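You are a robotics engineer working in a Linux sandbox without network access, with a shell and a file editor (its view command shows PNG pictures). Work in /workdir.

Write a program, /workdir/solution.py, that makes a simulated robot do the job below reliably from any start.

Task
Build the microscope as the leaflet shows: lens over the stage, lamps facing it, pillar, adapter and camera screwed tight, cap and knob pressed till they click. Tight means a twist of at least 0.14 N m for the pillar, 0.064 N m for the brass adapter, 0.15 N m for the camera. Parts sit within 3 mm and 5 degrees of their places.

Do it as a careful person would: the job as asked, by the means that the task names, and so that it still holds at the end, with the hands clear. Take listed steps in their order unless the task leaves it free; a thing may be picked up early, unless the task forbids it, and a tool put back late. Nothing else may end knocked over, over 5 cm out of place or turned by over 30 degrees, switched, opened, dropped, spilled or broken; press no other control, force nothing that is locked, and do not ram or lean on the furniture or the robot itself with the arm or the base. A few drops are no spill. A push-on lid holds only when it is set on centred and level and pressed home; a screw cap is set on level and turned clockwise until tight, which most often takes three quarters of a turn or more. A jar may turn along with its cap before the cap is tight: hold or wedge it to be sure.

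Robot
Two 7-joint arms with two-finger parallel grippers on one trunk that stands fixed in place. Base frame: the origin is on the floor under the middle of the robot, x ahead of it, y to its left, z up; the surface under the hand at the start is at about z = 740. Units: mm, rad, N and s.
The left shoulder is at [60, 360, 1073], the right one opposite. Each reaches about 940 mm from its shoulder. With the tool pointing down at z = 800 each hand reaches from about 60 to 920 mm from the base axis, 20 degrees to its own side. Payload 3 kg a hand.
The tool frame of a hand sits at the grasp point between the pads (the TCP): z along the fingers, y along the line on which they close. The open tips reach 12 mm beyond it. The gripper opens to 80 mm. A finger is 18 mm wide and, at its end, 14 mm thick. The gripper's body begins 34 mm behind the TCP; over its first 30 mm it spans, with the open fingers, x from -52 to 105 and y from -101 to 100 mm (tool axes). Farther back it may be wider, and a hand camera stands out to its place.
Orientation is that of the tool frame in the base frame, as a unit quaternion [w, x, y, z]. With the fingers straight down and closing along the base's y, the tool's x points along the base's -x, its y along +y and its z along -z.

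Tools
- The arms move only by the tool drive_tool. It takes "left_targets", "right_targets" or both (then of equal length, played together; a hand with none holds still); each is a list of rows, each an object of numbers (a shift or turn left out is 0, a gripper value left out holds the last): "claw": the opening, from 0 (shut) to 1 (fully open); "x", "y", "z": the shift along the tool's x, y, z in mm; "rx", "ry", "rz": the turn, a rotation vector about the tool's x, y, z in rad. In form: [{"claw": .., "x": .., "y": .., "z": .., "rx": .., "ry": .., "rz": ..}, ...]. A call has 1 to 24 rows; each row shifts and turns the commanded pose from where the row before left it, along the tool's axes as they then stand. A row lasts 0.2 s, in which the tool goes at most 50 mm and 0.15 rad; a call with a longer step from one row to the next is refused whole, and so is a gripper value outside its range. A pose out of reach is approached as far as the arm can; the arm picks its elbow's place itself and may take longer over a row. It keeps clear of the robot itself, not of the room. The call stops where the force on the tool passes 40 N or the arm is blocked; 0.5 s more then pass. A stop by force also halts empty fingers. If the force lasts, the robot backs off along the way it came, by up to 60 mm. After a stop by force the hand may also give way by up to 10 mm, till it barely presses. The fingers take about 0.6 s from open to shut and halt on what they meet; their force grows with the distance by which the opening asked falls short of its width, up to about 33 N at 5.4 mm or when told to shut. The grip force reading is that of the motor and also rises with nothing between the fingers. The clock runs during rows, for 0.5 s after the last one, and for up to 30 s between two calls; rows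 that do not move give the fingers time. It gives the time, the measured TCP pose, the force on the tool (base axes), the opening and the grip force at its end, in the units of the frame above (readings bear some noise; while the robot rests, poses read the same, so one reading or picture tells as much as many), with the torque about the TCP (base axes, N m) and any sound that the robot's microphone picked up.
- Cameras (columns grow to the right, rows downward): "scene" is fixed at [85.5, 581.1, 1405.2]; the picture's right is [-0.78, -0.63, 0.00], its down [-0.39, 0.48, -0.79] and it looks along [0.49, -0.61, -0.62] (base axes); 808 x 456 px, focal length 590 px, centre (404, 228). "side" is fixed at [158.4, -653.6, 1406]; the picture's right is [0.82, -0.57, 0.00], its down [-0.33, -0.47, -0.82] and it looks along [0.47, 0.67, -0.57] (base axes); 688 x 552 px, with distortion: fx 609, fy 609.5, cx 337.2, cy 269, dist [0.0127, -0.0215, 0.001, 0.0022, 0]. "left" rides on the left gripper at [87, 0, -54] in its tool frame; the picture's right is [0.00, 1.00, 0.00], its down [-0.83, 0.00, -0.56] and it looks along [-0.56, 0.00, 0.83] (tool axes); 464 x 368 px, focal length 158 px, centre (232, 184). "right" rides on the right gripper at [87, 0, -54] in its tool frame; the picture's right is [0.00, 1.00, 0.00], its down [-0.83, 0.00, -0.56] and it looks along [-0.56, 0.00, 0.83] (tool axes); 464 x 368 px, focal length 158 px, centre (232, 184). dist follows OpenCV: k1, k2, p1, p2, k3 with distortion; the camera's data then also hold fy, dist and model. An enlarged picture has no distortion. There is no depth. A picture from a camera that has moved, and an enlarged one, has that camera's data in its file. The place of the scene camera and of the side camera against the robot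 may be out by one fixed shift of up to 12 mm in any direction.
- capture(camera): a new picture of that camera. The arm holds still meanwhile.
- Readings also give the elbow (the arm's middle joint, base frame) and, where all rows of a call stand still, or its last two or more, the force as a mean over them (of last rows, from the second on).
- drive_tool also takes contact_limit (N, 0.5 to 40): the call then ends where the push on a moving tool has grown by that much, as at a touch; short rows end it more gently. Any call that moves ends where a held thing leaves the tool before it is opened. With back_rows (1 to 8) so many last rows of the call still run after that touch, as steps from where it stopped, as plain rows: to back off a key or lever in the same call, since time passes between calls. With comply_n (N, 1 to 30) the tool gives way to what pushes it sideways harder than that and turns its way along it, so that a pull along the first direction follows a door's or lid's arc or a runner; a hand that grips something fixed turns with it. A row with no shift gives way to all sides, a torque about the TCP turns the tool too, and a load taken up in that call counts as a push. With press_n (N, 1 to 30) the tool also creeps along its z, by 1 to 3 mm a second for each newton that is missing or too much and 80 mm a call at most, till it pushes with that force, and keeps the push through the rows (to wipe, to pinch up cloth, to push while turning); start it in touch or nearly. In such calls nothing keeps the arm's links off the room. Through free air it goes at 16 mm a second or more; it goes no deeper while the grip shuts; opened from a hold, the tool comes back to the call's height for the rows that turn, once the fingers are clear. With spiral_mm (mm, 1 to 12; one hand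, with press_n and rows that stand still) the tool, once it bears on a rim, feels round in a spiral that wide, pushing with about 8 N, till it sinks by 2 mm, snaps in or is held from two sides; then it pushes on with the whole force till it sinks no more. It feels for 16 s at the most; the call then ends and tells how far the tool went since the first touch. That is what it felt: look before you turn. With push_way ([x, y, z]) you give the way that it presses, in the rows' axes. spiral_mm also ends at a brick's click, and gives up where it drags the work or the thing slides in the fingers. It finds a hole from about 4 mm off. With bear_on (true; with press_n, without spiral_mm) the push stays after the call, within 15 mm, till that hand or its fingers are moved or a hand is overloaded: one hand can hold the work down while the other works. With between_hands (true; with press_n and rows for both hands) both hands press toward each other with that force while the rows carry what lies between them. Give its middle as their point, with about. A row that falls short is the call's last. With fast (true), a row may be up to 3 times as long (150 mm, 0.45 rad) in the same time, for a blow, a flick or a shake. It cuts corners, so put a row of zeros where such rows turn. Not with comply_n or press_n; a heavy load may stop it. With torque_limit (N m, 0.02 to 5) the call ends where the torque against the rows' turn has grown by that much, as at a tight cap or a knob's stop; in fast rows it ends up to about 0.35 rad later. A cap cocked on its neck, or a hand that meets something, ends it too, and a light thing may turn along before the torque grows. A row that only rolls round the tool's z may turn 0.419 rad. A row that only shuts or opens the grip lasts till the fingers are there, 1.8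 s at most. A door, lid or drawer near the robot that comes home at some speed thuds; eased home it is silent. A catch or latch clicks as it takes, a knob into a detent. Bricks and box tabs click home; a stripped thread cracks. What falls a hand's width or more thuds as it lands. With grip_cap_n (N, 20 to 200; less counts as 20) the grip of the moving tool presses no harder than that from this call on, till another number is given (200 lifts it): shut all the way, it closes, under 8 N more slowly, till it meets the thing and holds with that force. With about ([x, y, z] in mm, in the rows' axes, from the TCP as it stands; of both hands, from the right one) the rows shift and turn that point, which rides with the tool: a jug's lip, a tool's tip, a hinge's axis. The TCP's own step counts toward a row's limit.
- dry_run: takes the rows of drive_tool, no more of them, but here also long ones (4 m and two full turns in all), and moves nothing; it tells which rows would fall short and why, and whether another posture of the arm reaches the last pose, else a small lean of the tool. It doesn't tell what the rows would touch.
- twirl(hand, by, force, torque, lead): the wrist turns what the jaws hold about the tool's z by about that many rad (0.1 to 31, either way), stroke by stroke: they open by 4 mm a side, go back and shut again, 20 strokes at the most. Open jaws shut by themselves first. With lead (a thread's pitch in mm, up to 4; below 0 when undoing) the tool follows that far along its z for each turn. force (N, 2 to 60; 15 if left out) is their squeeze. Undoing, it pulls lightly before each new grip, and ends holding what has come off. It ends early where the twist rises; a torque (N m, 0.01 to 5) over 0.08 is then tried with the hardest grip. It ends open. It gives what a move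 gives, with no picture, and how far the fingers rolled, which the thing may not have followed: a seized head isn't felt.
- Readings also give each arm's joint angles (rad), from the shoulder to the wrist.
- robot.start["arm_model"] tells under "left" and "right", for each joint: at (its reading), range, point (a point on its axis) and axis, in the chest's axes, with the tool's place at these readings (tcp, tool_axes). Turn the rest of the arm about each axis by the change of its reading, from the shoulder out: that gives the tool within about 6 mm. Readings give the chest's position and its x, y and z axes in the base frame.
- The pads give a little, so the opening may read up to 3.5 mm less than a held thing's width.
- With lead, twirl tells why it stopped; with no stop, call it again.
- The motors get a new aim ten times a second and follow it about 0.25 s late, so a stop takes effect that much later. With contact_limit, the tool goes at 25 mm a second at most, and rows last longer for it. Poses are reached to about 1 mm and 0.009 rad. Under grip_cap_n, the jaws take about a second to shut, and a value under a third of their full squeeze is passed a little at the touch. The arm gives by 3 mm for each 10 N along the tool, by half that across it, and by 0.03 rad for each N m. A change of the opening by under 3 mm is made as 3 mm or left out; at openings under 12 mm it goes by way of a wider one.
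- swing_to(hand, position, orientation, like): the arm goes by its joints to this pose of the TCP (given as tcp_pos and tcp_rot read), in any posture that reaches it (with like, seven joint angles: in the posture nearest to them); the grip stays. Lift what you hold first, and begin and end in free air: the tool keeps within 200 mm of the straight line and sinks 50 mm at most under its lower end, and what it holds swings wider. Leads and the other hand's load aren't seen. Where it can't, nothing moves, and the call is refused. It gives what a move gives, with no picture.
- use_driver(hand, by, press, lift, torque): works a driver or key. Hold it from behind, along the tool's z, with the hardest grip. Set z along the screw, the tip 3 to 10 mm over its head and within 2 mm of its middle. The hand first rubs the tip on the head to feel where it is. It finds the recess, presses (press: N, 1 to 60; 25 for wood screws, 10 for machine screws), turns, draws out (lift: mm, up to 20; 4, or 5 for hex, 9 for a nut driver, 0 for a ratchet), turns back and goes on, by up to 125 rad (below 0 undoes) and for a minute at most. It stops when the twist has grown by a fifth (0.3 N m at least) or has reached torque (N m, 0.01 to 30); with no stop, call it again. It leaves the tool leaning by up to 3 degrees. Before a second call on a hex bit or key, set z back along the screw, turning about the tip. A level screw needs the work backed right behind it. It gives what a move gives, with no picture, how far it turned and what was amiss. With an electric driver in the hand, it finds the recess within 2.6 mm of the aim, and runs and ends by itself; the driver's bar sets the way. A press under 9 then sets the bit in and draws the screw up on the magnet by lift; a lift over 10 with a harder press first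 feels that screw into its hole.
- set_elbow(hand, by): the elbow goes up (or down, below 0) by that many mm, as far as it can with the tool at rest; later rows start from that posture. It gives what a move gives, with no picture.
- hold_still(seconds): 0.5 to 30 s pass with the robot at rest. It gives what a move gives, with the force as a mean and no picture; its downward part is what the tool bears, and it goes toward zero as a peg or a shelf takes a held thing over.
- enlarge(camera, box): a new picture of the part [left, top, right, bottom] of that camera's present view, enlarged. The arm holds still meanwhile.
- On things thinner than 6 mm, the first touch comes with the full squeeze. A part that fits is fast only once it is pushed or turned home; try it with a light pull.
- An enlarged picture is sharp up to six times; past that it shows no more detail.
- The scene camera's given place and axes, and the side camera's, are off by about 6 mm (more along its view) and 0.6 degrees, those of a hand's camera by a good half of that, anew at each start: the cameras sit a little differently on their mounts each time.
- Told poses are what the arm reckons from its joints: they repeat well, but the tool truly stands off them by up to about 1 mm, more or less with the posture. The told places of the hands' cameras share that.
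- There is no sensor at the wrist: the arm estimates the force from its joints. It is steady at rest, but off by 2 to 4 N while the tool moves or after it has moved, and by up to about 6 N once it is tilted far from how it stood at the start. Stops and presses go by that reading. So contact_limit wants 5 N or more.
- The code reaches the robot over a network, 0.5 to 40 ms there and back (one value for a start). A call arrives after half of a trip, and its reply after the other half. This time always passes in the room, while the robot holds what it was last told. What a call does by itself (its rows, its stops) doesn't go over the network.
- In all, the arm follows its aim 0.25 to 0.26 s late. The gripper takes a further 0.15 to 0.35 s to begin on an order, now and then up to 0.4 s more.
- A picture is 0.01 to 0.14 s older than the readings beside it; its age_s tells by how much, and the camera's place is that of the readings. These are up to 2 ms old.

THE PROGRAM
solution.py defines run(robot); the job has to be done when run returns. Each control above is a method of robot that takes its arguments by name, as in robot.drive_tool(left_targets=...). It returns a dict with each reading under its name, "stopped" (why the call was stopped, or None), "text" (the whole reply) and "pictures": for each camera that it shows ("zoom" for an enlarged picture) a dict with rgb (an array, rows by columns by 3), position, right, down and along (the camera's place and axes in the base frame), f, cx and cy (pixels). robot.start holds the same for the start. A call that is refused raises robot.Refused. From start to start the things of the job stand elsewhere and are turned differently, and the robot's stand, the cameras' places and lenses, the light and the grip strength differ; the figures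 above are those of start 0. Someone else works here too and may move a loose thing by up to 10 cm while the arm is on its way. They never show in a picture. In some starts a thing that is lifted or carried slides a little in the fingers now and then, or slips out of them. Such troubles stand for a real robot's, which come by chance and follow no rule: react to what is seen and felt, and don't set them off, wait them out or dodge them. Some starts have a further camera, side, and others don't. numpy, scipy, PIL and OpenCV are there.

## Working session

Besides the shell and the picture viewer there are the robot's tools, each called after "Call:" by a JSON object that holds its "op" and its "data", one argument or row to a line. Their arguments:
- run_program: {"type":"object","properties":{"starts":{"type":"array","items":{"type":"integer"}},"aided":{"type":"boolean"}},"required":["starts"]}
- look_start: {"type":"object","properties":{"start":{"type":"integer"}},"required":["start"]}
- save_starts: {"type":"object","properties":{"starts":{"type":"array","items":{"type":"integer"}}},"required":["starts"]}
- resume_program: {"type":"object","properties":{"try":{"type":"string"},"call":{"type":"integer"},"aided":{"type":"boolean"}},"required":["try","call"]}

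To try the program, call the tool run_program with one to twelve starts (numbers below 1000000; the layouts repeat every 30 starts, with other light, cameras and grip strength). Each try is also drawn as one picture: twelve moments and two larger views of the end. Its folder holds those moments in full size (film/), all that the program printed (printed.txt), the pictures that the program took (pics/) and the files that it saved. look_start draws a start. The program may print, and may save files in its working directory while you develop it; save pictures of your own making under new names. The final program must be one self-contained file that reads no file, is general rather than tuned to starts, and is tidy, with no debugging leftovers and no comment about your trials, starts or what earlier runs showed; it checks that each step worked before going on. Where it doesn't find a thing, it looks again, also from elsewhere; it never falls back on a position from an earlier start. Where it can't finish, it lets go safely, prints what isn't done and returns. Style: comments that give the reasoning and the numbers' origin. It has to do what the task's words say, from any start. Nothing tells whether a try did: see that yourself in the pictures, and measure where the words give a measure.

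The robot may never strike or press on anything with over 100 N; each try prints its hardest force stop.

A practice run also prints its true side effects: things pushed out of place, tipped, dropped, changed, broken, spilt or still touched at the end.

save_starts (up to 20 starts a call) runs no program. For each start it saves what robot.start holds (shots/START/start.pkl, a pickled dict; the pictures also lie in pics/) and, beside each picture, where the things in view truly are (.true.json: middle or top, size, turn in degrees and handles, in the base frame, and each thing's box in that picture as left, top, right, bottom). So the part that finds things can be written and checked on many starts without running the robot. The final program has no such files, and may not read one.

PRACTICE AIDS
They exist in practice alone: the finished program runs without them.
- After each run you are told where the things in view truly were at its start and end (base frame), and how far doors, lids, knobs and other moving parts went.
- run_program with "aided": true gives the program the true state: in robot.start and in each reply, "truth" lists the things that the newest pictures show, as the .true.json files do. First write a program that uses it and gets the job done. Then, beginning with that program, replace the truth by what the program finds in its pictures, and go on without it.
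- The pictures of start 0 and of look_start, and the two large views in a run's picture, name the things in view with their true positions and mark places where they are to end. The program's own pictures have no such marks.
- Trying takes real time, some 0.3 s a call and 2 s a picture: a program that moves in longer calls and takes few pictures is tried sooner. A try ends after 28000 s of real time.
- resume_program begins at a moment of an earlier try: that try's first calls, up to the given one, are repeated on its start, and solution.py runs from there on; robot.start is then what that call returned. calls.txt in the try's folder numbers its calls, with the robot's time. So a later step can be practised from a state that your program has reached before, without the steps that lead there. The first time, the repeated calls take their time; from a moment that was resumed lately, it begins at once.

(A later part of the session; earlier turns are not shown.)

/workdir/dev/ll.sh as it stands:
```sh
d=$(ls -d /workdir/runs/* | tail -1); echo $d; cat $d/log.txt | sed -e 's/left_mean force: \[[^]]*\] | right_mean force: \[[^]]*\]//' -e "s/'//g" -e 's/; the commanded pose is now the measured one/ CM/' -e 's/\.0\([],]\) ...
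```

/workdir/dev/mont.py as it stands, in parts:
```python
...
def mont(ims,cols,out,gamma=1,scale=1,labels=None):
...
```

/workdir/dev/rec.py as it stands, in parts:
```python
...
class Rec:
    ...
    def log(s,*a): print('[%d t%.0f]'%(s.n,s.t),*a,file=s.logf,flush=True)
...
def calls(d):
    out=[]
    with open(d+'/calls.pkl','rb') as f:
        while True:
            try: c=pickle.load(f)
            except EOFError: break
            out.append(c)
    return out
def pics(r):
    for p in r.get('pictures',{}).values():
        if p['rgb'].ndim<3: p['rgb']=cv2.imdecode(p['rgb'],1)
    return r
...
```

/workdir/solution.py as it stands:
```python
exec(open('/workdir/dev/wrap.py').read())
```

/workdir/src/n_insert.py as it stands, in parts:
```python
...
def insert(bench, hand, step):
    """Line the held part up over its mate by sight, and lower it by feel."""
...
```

```bash
cd /workdir; python3 dev/cl.py 030_start65 672 692 | cut -c1-135; echo; grep -B14 'focus arm is not in its' runs/030_start47/log.txt | cut -c1-150;  python3 dev/cl.py 030_start47 447 456 | cut -c1-135
```

```text
672 drive r 1  | [478.7  86.3 888.8] yaw150 ax [1.9 0.1] F [ 2. -1.  1.] T0.08 w43.8  
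673 drive r 5 claw1.77 | [479.   86.1 888.8] yaw150 ax [1.9 0.1] F [ 2. -1.  1.] T0.00 w33.1  
674 drive r 1 z2 | [479.   86.3 888.7] yaw150 ax [2.  0.1] F [ 1. -1.  5.] T0.00 w33.1  
675 drive r 14 z0.2 rz1.92 torqu=0.22 | [479.2  86.4 888.5] yaw40 ax [1.7 0.4] F [ 1. -3.  4.] T-0.04 w33.1  
676 drive r 2 z-2 | [479.2  86.1 888.6] yaw40 ax [1.7 0.2] F [ 1. -2.  0.] T-0.04 w33.1  
677 drive r 4 claw1.79 | [479.3  86.1 888.5] yaw40 ax [ 1.8 -0.2] F [ 1. -2.  0.] T-0.15 w44.1  
678 drive r 14 rz-1.92 | [479.1  85.5 888.4] yaw150 ax [1.8 0.1] F [-1. -1.  2.] T-0.06 w44.1  
679 drive r 1  | [479.5  86.1 888.4] yaw150 ax [1.9 0.2] F [-0. -1.  2.] T-0.03 w44.1  
680 drive r 1 x0.25 y0.68 z-0.34 | [478.3  85.7 888.2] yaw150 ax [1.9 0.2] F [ 1. -2.  2.] T0.05 w44.1  
681 drive r 1 x-0.51 z-0.47 | [479.1  87.  889.8] yaw150 ax [1.9 0.2] F [ 1. -2.  1.] T-0.01 w44.1  
682 drive r 5 claw1.77 | [479.6  86.8 889.7] yaw150 ax [1.9 0.2] F [ 2. -2.  0.] T-0.09 w33.6 row  the force on the tool passed it
683 drive r 1  | [479.6  86.8 889.7] yaw150 ax [1.8 0.4] F [ 0. -3.  1.] T-0.11 w32.8  
684 drive r 1 z2 | [479.6  86.9 889.7] yaw150 ax [1.9 0.3] F [-0. -4.  3.] T-0.11 w32.8  
685 drive r 14 x1.32 y-1.81 z0.2 rz1.92 torqu=0.22 | [479.3  85.  889.1] yaw40 ax [2.1 0.4] F [ 3. -2.  2.] T-0.02 w32.8  
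686 drive r 2 x0.99 y0.62 z-1.13 | [479.5  85.8 889.3] yaw40 ax [2.  0.3] F [ 3. -3.  1.] T-0.07 w32.8  
687 drive r 4 claw1.78 | [478.3  86.3 888.9] yaw40 ax [2.  0.3] F [ 1. -3. -0.] T-0.05 w43.8  
688 drive r 14 rz-1.92 | [478.5  86.6 888.8] yaw150 ax [2.1 0.3] F [ 0. -2.  0.] T-0.16 w43.8  
689 drive r 1  | [478.3  86.3 889.1] yaw150 ax [2.1 0.3] F [ 1. -2.  0.] T-0.17 w43.8  
690 drive r 1 x-0.09 y-0.21 z0.41 | [478.3  86.3 889.1] yaw150 ax [2.1 0.3] F [ 1. -2.  0.] T-0.16 w43.8  
691 drive r 1 x-0.09 y-0.21 z0.41 | [478.6  86.3 888. ] yaw150 ax [2.1 0.3] F [ 1. -2.  0.] T-0.10 w43.8  
692 drive r 5 claw1.77 | [479.8  85.7 888.1] yaw150 ax [2.1 0.2] F [ 3. -3.  1.] T-0.02 w33.1  

[435 t731]    ~ refit pillar [ 0.1 -0.1 -0. ] [0. 0. 0.] 0.62
[439 t736]    ~ check_hold focus arm [ 3.9 12.6  1.1] [-0.4 -0.1 -9.6] 0.52
[439 t736]    ~ refit pillar [ 0.1  0.  -0. ] [0. 0. 0.] 0.69
[443 t739]    ~ check_hold focus arm [-3.6  5.4 -0. ] [ 2.6 -0.2 11.2] 0.50
[443 t739]    ~ refit pillar [0.1 0.2 0. ] [0. 0. 0.] 0.65
[446 t750]    ! l [596.2  16.6 837. ] F [ 0. -1. -1.] w54.9 stopped in row 8 (left hand): the force on the tool changed by as much 
[447 t767]    ! l [596.   17.8 836.6] F [ 0. -2.  5.] w54.9  
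[449 t770]    ! l [595.9  17.8 836.6] F [-0. -3.  0.] w54.7 stopped in row 3 (left hand): the force on the tool changed by as much 
[450 t789]    ! l [604.7  14.5 807.5] F [ 4. -1. -0.] w54.7 stopped in row 3 (left hand): it sank and bears again, or is held from 
[450 t789] lower l focus arm [629.7  33.1 834.1] t4 0.00 -> 1.00
[450 t789] centre_lens l
[463 t804]    ~ refit foot [-0.3 -0.1 -0. ] [0. 0. 0.] 0.58
[470 t816]    ~ refit pillar [-0.9  0.  -0. ] [-0. -0. -0.] 0.90
[470 t816] focus arm: 8.8 mm aside, -20.2 mm above, 2.0 degrees off its seat (0.21)
[470 t816] Trouble: the focus arm is not in its place.
447 drive l 3  press=8.0 | [596.   17.8 836.6] yaw85 ax [19. -9.] F [ 1. -0.  5.] T-0.30 w54.9  
448 drive l 3 x-1.09 y-0.42 z-2.98 | [595.9  18.  836.7] yaw85 ax [18.8 -8.9] F [ 0. -3. -0.] T-0.23 w54.7  
449 drive l 3 x2.94 y1.2 z8.19 conta=8.0 | [595.9  17.8 836.6] yaw85 ax [19.  -9.2] F [-0. -3.  0.] T-0.19 w54.7 row  the force on the 
450 drive l 3  press=13.0 | [604.7  14.5 807.5] yaw90 ax [21.9 -4.7] F [ 1. -0.  5.] T-0.17 w54.7 row  it sank and bears again, or is 
451 drive l 2 x1.15 y4.82 z-0.93 rz0.06 conta=12.0 | [604.3  18.3 808.4] yaw86 ax [21.5 -6.2] F [ 6. -4. -1.] T0.16 w54.7  
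452 drive l 1 x0.98 y0.86 z0.3 | [603.6  18.7 808.9] yaw86 ax [21.5 -6. ] F [ 7. -5.  0.] T0.05 w54.7  
453 drive l 1 x0.61 y0.61 z0.91 | [603.7  18.8 809. ] yaw86 ax [21.6 -6.2] F [ 6. -6.  1.] T-0.08 w54.7  
454 drive l 2 x-2.47 y-2.14 z-2.4 | [603.8  18.9 809.4] yaw86 ax [21.6 -5.8] F [ 5. -2. -2.] T0.12 w54.7  
455 drive l 4 claw2.93 | [604.3  19.  809.6] yaw86 ax [21.9 -6. ] F [ 3. -1. -1.] T0.15 w69.9  
456 drive l 4 z-80 | [572.9  28.4 882.1] yaw86 ax [22.  -5.9] F [ 2.  0. -2.] T-0.06 w69.9  
```

```bash
cd /workdir; grep -A22 '===== focus arm' runs/030_start47/log.txt | head -12 | cut -c1-150; cat > dev/pv.py <<'E'
"""python3 dev/pv.py RUN cols scale n1 n2 ... : montage of the pictures taken at these calls"""
import sys,glob; sys.path.insert(0,'/workdir/dev')
from rec import *; from mont import mont
d=glob.glob('/workdir/runs/*'+sys.argv[1])[-1]; C=[c for c in calls(d)[1:] if 'refused' not in c[2]]; ims=[];lb=[]
for a in sys.argv[4:]:
    lo,hi=(a.split('-')*2)[:2]
    for n in range(int(lo),int(hi)+1):
        for p in pics(C[n-1][2]).get('pictures',{}).values(): ims.append(p['rgb']); lb.append(str(n))
mont(ims,int(sys.argv[2]),'/workdir/pics/a.png',0.75,float(sys.argv[3]),lb); print(lb)
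E
python3 dev/pv.py 030_start47 3 0.75 420-443
```

```text
[395 t662] ===== focus arm cpu137
[401 t670] locate focus arm [627.1 306.6 765.4] t0 -> 
[401 t670] take focus arm [627.1 306.6 765.4] t0 l tilt0 z13 lean0 yaw5 o14 c0.0
[405 t676]    ~ glance focus arm [ 0.3  0.1 -0.2] [-0.   0.1 -0.1] 0.73
[410 t682] insert l focus arm [627.2 306.6 796.8] t0
[416 t687]    ~ check_hold focus arm [-9.4 -1.  -0.9] [-1.9  9.3  2.1] 0.41
[416 t687]    ~ refit pillar [0. 0. 0.] [0. 0. 0.] 0.05
[420 t692]    ~ check_hold focus arm [ 0.5 -0.7 -2.7] [ 4.6  5.2 -7.4] 0.48
[420 t692]    ~ refit pillar [ 0.  -0.1 -0. ] [0. 0. 0.] 0.87
[424 t696]    ~ check_hold focus arm [ 7.6  1.2 -2.8] [-0.6  0.9  2.3] 0.46
[424 t696]    ~ refit pillar [0.  0.1 0. ] [-0. -0. -0.] 0.82
[426 t704]    ! l [585.2  34.2 903.8] F [ 2. -1. -1.] w55.7 stopped in row 20 (left hand): the force on the tool changed by as muc 
['420', '423', '424', '434', '435', '438', '439', '442', '443']
```

View /workdir/pics/a.png

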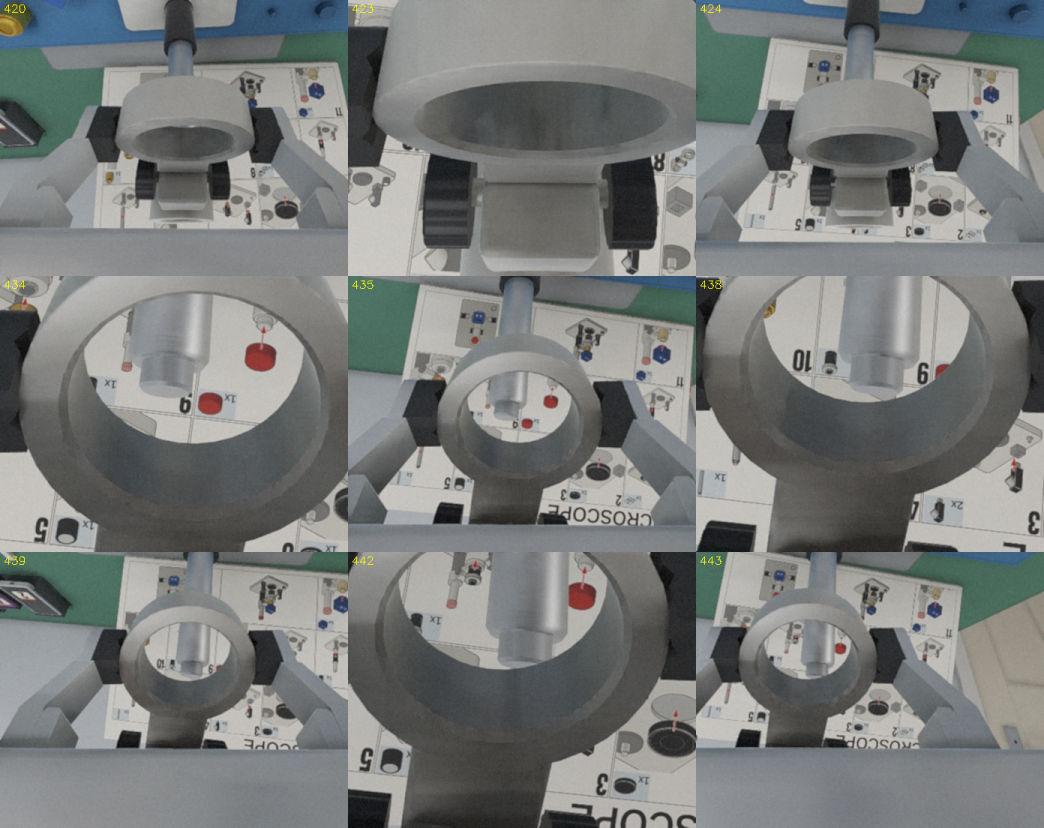

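```bash
cd /workdir; sed -n '/insert r camera/,$p' runs/030_start65/log.txt | grep -v '=====\|regrip\|glance' | cut -c1-105 | tail -36; grep 'refit foot\|centre_l' runs/030_start41/log.txt | tail -9 | cut -c1-70; python3 dev/cl.py 030_start65 893 902 | cut -c1-125
```

```text
[792 t1281] screw r camera [479.6  90.  920.4] t3
[794 t1284]    ! r [480.3  88.7 932.8] F [ 1. -3. -2.] w43.8 stopped in row 6 (right hand): the torque gr
[799 t1290]    ! r [479.9  91.  932.6] F [ 2. -1. -1.] w43.8 stopped in row 4 (right hand): the torque gr
[814 t1318]    ! r [481.2  92.2 933.6] F [ 1. -0.  2.] w45.2 stopped in row 19 (right hand): the torque g
[831 t1350]    ! r [481.8  88.1 933.9] F [ 2. -1. -0.] w44.1 stopped in row 2 (right hand): the force on 
[838 t1364]    ! r [478.3  91.8 933.8] F [-1. -2.  1.] w43.8 stopped in row 10 (right hand): the torque g
[853 t1389]    ! r [477.8  91.  933.6] F [ 0. -3.  1.] w43.8 stopped in row 3 (right hand): the torque gr
[865 t1412]    ! r [478.7  90.  933.1] F [1. 0. 0.] w45.5 stopped in row 3 (right hand): the force on the
[879 t1445]    ! r [482.5  89.3 933.6] F [ 0.  0. -2.] w78.3 stopped in row 4 (right hand): the force on 
[884 t1454]    ! r [478.3  91.2 932.9] F [ 1. -1. -1.] w44.1 stopped in row 3 (right hand): the force on 
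[889 t1461]    ! r [478.2  95.1 933.1] F [ 0. -3.  2.] w43.8 stopped in row 3 (right hand): the torque gr
[894 t1466]    ! r [477.5  93.8 932.5] F [ 0. -2.  4.] w43.8 stopped in row 3 (right hand): the torque gr
[899 t1472]    ! r [477.7  94.2 932.7] F [ 1. -2.  3.] w43.8 stopped in row 2 (right hand): the torque gr
[900 t1473] centre_lens r
[913 t1487]    ~ refit foot [0. 0. 0.] [0. 0. 0.] 0.28
[919 t1496]    ~ refit adapter [-0.1  0.1  0. ] [ 0. -0.  0.] 0.92
[919 t1496] camera: 0.9 mm aside, -0.6 mm above, 2.1 degrees off its seat (0.71)
[919 t1496] Trouble: the lens is not over the stage.
[928 t1508] locate camera [487.8  90.6 917. ] t1 -> 
[928 t1508] take camera [487.8  90.6 917. ] t1 l tilt0 z37 lean1 yaw31 o14 c0.0
[936 t1526]    ! l [487.2  90.7 930.8] F [1. 1. 2.] w43.8 stopped in row 1 (left hand): the force on the 
[936 t1526] lower l camera [487.2  90.9 917.2] t1 0.00 -> 1.00
[936 t1526] centre_lens l
[948 t1542]    ~ refit foot [0. 0. 0.] [0. 0. 0.] 0.21
[954 t1552]    ~ refit adapter [ 1.1 -0.2  0. ] [-0. -0. -0.] 0.89
[954 t1552] camera: 0.8 mm aside, -0.7 mm above, 2.0 degrees off its seat (0.82)
[954 t1552] Trouble: the lens is not over the stage.
[960 t1559] locate camera [491.8  70.7 915.9] t3 -> 
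[960 t1559] take camera [491.8  70.7 915.9] t3 l tilt0 z37 lean3 yaw32 o14 c0.0
[968 t1577] lower l camera [492.2  71.7 916.4] t3 0.00 -> 1.00
[968 t1577] centre_lens l
[981 t1595]    ~ refit foot [0. 0. 0.] [0. 0. 0.] 0.22
[987 t1605]    ~ refit adapter [-0.2  0.7 -0. ] [0. 0. 0.] 0.85
[987 t1605] camera: 0.3 mm aside, -1.1 mm above, 0.9 degrees off its seat (0.81)
[989 t1609] The microscope is built.
[989 t1609] end cpu276
[353 t568]    ~ refit foot [0.4 0.4 0.1] [ 0.  -0.   0.1] 0.80
[416 t679] centre_lens l
[426 t690]    ~ refit foot [-0.  -0.1  0. ] [0. 0. 0.] 0.85
[491 t786] centre_lens r
[503 t800]    ~ refit foot [-0.4 -0.3 -0.1] [-0.  0.  0.] 0.84
[636 t1015] centre_lens r
[646 t1030]    ~ refit foot [ 1.4  0.1 -0. ] [ 0. -0.  0.] 0.85
[763 t1241] centre_lens l
[776 t1258]    ~ refit foot [0. 0. 0.] [0. 0. 0.] 0.27
893 drive r 4 z4.54 | [477.9  92.6 932.6] yaw-56 ax [2.9 0.9] F [-6. -4. 28.] T-0.21 w43.8  
894 drive r 22 rz3.01 torqu=0.22 | [477.5  93.8 932.5] yaw-62 ax [2.9 0.7] F [ 0. -2.  4.] T0.00 w43.8 row  the torque grew b
895 drive r 2 x-0.35 y4.19 z0.17 | [478.1  91.5 932.8] yaw-62 ax [2.4 1.1] F [-3.  2.  4.] T0.10 w43.8  
896 drive r 3  | [478.1  91.2 932.8] yaw-62 ax [2.5 1. ] F [-3.  2.  4.] T0.10 w43.8  
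897 drive r 4 z7.2 | [477.7  92.  932.4] yaw-62 ax [2.9 0.8] F [-8. -2. 18.] T-0.11 w43.8  
898 drive r 4 z5.23 | [477.7  92.7 932.3] yaw-62 ax [3.  0.7] F [-9. -3. 29.] T-0.14 w43.8  
899 drive r 21 rz2.92 torqu=0.22 | [477.7  94.2 932.7] yaw-64 ax [3.2 0.6] F [ 1. -2.  3.] T-0.34 w43.8 row  the torque grew 
900 drive r 2 x-0.56 y4.47 z0.37 | [478.7  90.5 933. ] yaw-64 ax [2.4 1.4] F [0. 3. 4.] T0.09 w43.8  
901 drive r 2 x-1.86 y2.62 z-0.7 conta=12.0 | [479.   87.3 933. ] yaw-62 ax [2.4 1.8] F [-0.  1.  3.] T-0.06 w43.8  
902 drive r 1 x-0.47 y0.25 | [478.6  86.1 933.1] yaw-62 ax [2.4 1.9] F [2. 1. 3.] T-0.01 w43.8  
```

```bash
cd /workdir; cat > dev/replay.py <<'E'
"""solution.py stub: replay recorded calls with the truth logged. set RUN, FIRST, LAST before exec"""
import sys; sys.path.insert(0,'/workdir/dev')
from rec import *
import glob
from scipy.spatial.transform import Rotation as R_
np.set_printoptions(precision=1,suppress=True,linewidth=200)
def run(robot):
    R=Rec(robot); C=[c for c in calls(glob.glob('/workdir/runs/'+RUN)[0])[1:] if 'refused' not in c[2]]; last={}
    for n in range(FIRST+1,LAST+1):
        name,a,_=C[n-1]
        if name=='enlarge': continue
        r=getattr(R,name)(**a); s=a.get('hand') or ('right' if 'right_targets' in a else 'left'); rows=a.get(s+'_targets',[])
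        T={t['name']:t for t in r.get('truth',[])}; now={k[-6:]:np.r_[T[k]['centre'],T[k]['tilt']] for k in('stage disc','zoom lens','camera') if k in T}
        if any(k not in last or np.abs(v-last[k]).max()>1.5 for k,v in now.items()) or r['stopped']:
            last.update(now); tot={k:round(sum(x.get(k,0) for x in rows),1) for k in('x','y','z','rz','claw')}
            m=R_.from_quat(np.roll(r[s+'_tcp_rot'],-1)).as_matrix()
            R.log(n,' '.join('%s%g'%kv for kv in tot.items() if kv[1]),np.array(r[s+'_tcp_pos']),'y%.0f'%np.degrees(np.arctan2(m[1,1],m[0,1])),'w%.0f'%r[s+'_width'],*[v.astype(int) for v in now.values()],(r['stopped'] or '').split(':')[-1][4:11])
E
printf "RUN,FIRST,LAST='030_start65',788,906\nexec(open('/workdir/dev/replay.py').read())\n" > solution.py; python3 dev/cl.py 030_start65 933 942 | cut -c1-125
```

```text
933 drive l 1 x0.52 y0.77 z0.3 | [488.1  90.1 987.3] yaw120 ax [-1.   0.9] F [1. 0. 0.] T-0.09 w57.7  
934 drive l 2 y0.07 z56 conta=8.0 | [487.1  90.6 930.4] yaw121 ax [-0.9  1. ] F [ 0. -0.  2.] T-0.08 w57.7  
935 drive l 5 claw2.27 | [486.9  90.8 930.8] yaw121 ax [-0.8  0.6] F [0. 0. 1.] T-0.17 w43.8  
936 drive l 1 x-0.11 y-0.12 z2.89 conta=8.0 | [487.2  90.7 930.8] yaw121 ax [-0.8  0.6] F [1. 1. 2.] T-0.14 w43.8 row  the fo
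937 drive l 2 x1.87 y-2.86 conta=12.0 | [487.   88.2 930.9] yaw123 ax [-0.8  0.6] F [-1.  3. -1.] T0.02 w43.8  
938 drive l 1 x0.36 y-0.64 z0.07 | [487.2  87.6 931. ] yaw123 ax [-0.8  0.7] F [-1.  3. -1.] T0.03 w43.8  
939 drive l 2 x-0.65 y0.83 z-0.27 | [487.2  87.6 930.9] yaw123 ax [-0.8  0.6] F [-1.  3. -1.] T0.03 w43.8  
940 drive l 4 claw2.37 | [487.4  87.6 931.1] yaw123 ax [-0.7  0.8] F [-1.  2. -1.] T-0.07 w58.3  
941 drive l 3 z-56 | [487.3  87.4 987.2] yaw123 ax [-0.7  0.8] F [ 0.  1. -1.] T-0.07 w58.3  
942 swing l 0  | [531.1 198.8 996.7] yaw0 ax [  0.1 -17.1] F [ 0. -1. -0.] T-0.13 w58.3  
```

Call:
{"op": "resume_program", "data": {
  "try": "030_start65",
  "call": 788,
  "aided": true
}}

```text
start 65: the program ran to its end; ended at 1476 s after 116 calls; force stops 8, the hardest at 44 N; side effects: none; picture: runs/031_start65/film.png
truly, at the start (base frame, mm): stage disc middle [393.0, 225.0, 761.0], turned -90.0 degrees; lamp middle [352.0, 33.0, 757.0], turned -111.0 degrees; lamp middle [677.0, -226.0, 748.0], turned -40.0 degrees; height sleeve middle [669.0, 279.0, 775.0], turned -151.0 degrees; focus arm middle [480.0, 300.0, 765.0], turned -90.0 degrees; zoom lens middle [593.0, -45.0, 784.0], turned -90.0 degrees; dimmer knob middle [490.0, 384.0, 756.0], turned -15.0 degrees; pillar middle [593.0, 215.0, 837.0], turned -90.0 degrees; pillar cap middle [667.0, -122.0, 747.0], turned 47.0 degrees; brass adapter middle [578.0, -118.0, 766.0], turned 149.0 degrees; camera middle [499.0, -69.0, 771.0], turned 14.0 degrees; small flat plug middle [716.0, -284.0, 744.0], turned -90.0 degrees; white charging lead middle [617.0, -310.0, 742.0]; wide plug middle [717.0, -336.0, 744.0], turned -90.0 degrees; microscope leaflet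 middle [807.0, 68.0, 873.0], turned -91.0 degrees; silver phone middle [851.0, -305.0, 772.0], turned -90.0 degrees
truly, at the end (base frame, mm): stage disc middle [495.0, 107.0, 765.0], turned -141.0 degrees; lamp middle [496.0, 160.0, 797.0], turned -91.0 degrees; lamp middle [495.0, 55.0, 796.0], turned 90.0 degrees; height sleeve middle [586.0, 106.0, 803.0], turned -170.0 degrees; focus arm middle [538.0, 116.0, 854.0], turned -101.0 degrees; zoom lens middle [499.0, 124.0, 833.0], turned 132.0 degrees; dimmer knob middle [448.0, 162.0, 775.0], turned 148.0 degrees; pillar middle [586.0, 107.0, 857.0], turned -8.0 degrees; pillar cap middle [586.0, 107.0, 945.0], turned 49.0 degrees; brass adapter middle [497.0, 124.0, 882.0], turned 84.0 degrees; camera middle [496.0, 124.0, 919.0], turned 150.0 degrees; microscope foot middle [524.0, 107.0, 764.0], turned -91.0 degrees; microscope work board middle [494.0, 86.0, 751.0], turned -90.0 degrees; microscope leaflet middle [807.0, 68.0, 873.0], turned -91.0 degrees
```

```bash
cd /workdir; sh dev/ll.sh | sed 's/\[[0-9]* t[0-9]*\]//g; s/  */ /g' | cut -c1-140 | head -50
```

```text
/workdir/runs/031_start65
 791 x-0.7 y-0.6 z-0.4 [480. 88.9 951.7] y-140 w44 [483 87 765 0] [484 90 833 2] [481 88 938 3] 
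 792 x-0.9 y-0.5 z20.5 [480.5 89.8 936.6] y-140 w44 [483 87 765 0] [484 90 833 2] [482 89 923 3] force 
 794 x0.4 y1.1 z0.2 rz1.6 [479.5 89.1 933.4] y130 w44 [483 87 765 0] [483 89 834 2] [480 88 920 2] 
 795 x-0.6 y0.5 z-2.2 [480. 89.6 935.6] y130 w44 [483 87 765 0] [483 89 836 2] [481 89 922 1] 
 797 x-0.3 y-0.2 z7.2 [479.7 90.4 932.8] y130 w44 [483 87 765 0] [483 90 833 2] [481 90 919 2] 
 799 x0.4 y0.9 z0.1 rz1.1 [479.8 91.9 932.5] y97 w44 [483 87 765 0] [483 92 833 2] [481 91 919 2] torque
 804 x-0.1 z1.7 [479.6 93. 932.5] y97 w44 [483 87 765 0] [483 93 833 2] [480 93 919 2] 
 807 claw2.6 [478.2 92.7 934.1] y57 w80 [483 87 765 0] [484 89 833 2] [481 88 919 2] 
 812 claw2.3 [478.8 92.7 934.6] y-122 w45 [484 87 765 0] [484 91 833 2] [482 91 919 2] 
 814 x0.2 y-0.8 z0.3 rz3.1 [480.2 92.2 934.3] y58 w45 [483 87 765 0] [484 93 833 3] [480 92 919 3] 
 815 x2.5 y1.9 z-0.5 [479.1 95.1 934.7] y58 w44 [483 87 765 0] [484 95 834 4] [479 95 919 4] 
 818 z7.2 [481.7 96.4 932.7] y58 w44 [483 87 765 0] [484 97 833 2] [481 97 918 2] 
 820 z0.1 rz0.8 [480.8 97.8 932.1] y14 w44 [483 87 765 0] [484 99 833 2] [481 99 918 2] 
 821 z-17.7 [479.6 95.3 932.7] y14 w44 [483 87 765 0] [484 96 834 3] [480 97 919 3] 
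 822 claw2.6 [478.2 95.9 932.8] y14 w80 [484 87 765 0] [486 82 834 2] [483 83 919 2] 
 823 rz-3.1 [478.1 95.7 933.1] y-166 w80 [486 87 765 0] [487 87 833 2] [484 87 919 2] 
 827 claw2.3 [478.5 95.6 932. ] y-166 w45 [486 87 765 0] [488 72 833 2] [485 72 918 2] held t
 829 x1.4 y1.9 z0.3 rz3.1 [483. 96.9 933.1] y145 w46 [486 87 765 0] [490 65 835 6] [482 61 920 6] torque
 831 claw2.7 [482.9 98.1 935.5] y145 w80 [486 87 765 0] [489 69 834 3] [485 67 919 3] force 
 832 claw1 [482.9 98.2 935.6] y145 w80 [487 87 766 0] [490 99 833 2] [486 100 918 3] 
 833 x-9.7 y3.3 z0.1 rz-3.1 [480.5 102.2 935.3] y-133 w80 [489 87 765 0] [490 80 834 1] [489 79 920 1] force 
 834 x0.8 y3.1 z0.3 [479.1 99.6 935.3] y-133 w80 [489 87 765 0] [490 79 833 2] [487 79 918 2] 
 836 claw2.3 [477.4 100.8 935.7] y-133 w47 [489 87 765 0] [490 82 834 1] [490 84 919 1] force 
 838 x1.6 y-2.2 z0.3 rz3.1 [479.4 101.1 934.6] y147 w47 [489 87 765 0] [493 67 836 6] [487 60 921 6] torque
 841 z7.2 [478.7 101.3 927.6] y147 w47 [489 87 765 0] [493 66 836 6] [488 58 920 6] 
 844 z0.2 rz2.1 [481.3 103.9 923.1] y141 w47 [489 86 765 0] [493 65 836 6] [486 59 921 6] torque
 847 rz-3.1 [460.8 99.5 948.3] y-64 w80 [490 87 770 2] [493 73 846 9] [507 75 930 9] force 
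 848 [464.1 100.1 948.2] y-63 w80 [490 86 765 0] [491 93 834 3] [488 91 920 3] 
 849 x-0.1 y0.3 z0.5 [464. 100.3 948.4] y-63 w80 [490 86 765 0] [492 96 836 3] [490 91 922 3] 
 850 x-0.1 y0.1 z-0.5 [464. 100.3 948.3] y-63 w80 [490 86 765 0] [492 91 833 2] [489 91 919 2] 
 851 claw2.3 [462.9 99.1 948.1] y-63 w0 [491 87 765 0] [494 110 837 6] [498 117 922 6] 
 853 x-1.2 y-0.7 z0.3 rz3.1 [461.3 102.9 947.5] y117 w0 [491 87 765 0] [491 94 837 4] [498 93 923 4] 
 856 z7.2 [460.1 103.5 941.8] y117 w0 [491 87 765 0] [492 95 835 3] [496 96 921 3] 
 857 z5.2 [460.8 103.6 937.2] y117 w0 [491 87 765 0] [492 97 835 3] [496 98 921 3] 
 859 z0.3 rz2.8 [462.1 102.6 933.9] y-21 w0 [491 87 766 0] [492 73 835 2] [489 73 920 2] 
 860 z-13.8 [461.7 101.3 946.4] y-21 w0 [491 87 765 0] [493 74 833 2] [490 73 919 2] 
 861 claw2.6 [461.9 101.6 946.1] y-21 w80 [491 87 765 0] [495 66 835 6] [490 59 920 6] 
 862 rz-3.1 [462.2 99.4 946.4] y159 w80 [491 87 765 0] [494 107 835 5] [494 115 920 5] 
 865 claw2.3 [462.2 100. 945.7] y159 w0 [491 87 765 0] [495 109 836 6] [495 118 921 6] 
 868 x1.1 y-0.8 z0.3 rz3.1 [461.2 101.7 945.3] y-21 w0 [491 87 765 0] [494 105 836 3] [498 104 921 3] 
 870 claw2.6 [463.2 99.9 945.6] y-22 w80 [492 87 765 0] [495 108 836 5] [496 116 921 6] 
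 871 rz-3.1 [463. 100.3 945.9] y159 w80 [497 100 766 0] [498 115 834 2] [495 116 919 2] 
 872 [463. 100.6 946.2] y158 w80 [497 100 766 0] [499 117 834 3] [494 116 920 3] 
 873 x0.3 y0.8 z0.2 [461.8 101. 946. ] y158 w80 [497 100 765 0] [498 117 833 2] [496 117 918 2] 
 875 claw2.3 [461.4 100.9 945.4] y159 w0 [497 100 765 0] [498 113 835 2] [501 115 920 2] force 
 876 z2 [460.9 100.8 943.2] y159 w0 [497 100 765 0] [498 113 834 2] [499 115 920 2] 
 877 x-2.2 y-0.4 z0.2 rz3.1 [462.1 100. 943.9] y-21 w0 [497 100 765 0] [498 113 835 2] [500 110 920 2] 
 879 claw2.6 [462.2 100.7 945.6] y-21 w80 [498 100 765 0] [500 115 834 2] [497 117 919 2] 
 880 claw1 [462. 101.3 945.8] y-21 w80 [498 100 765 0] [500 117 833 2] [497 116 919 2] 
```

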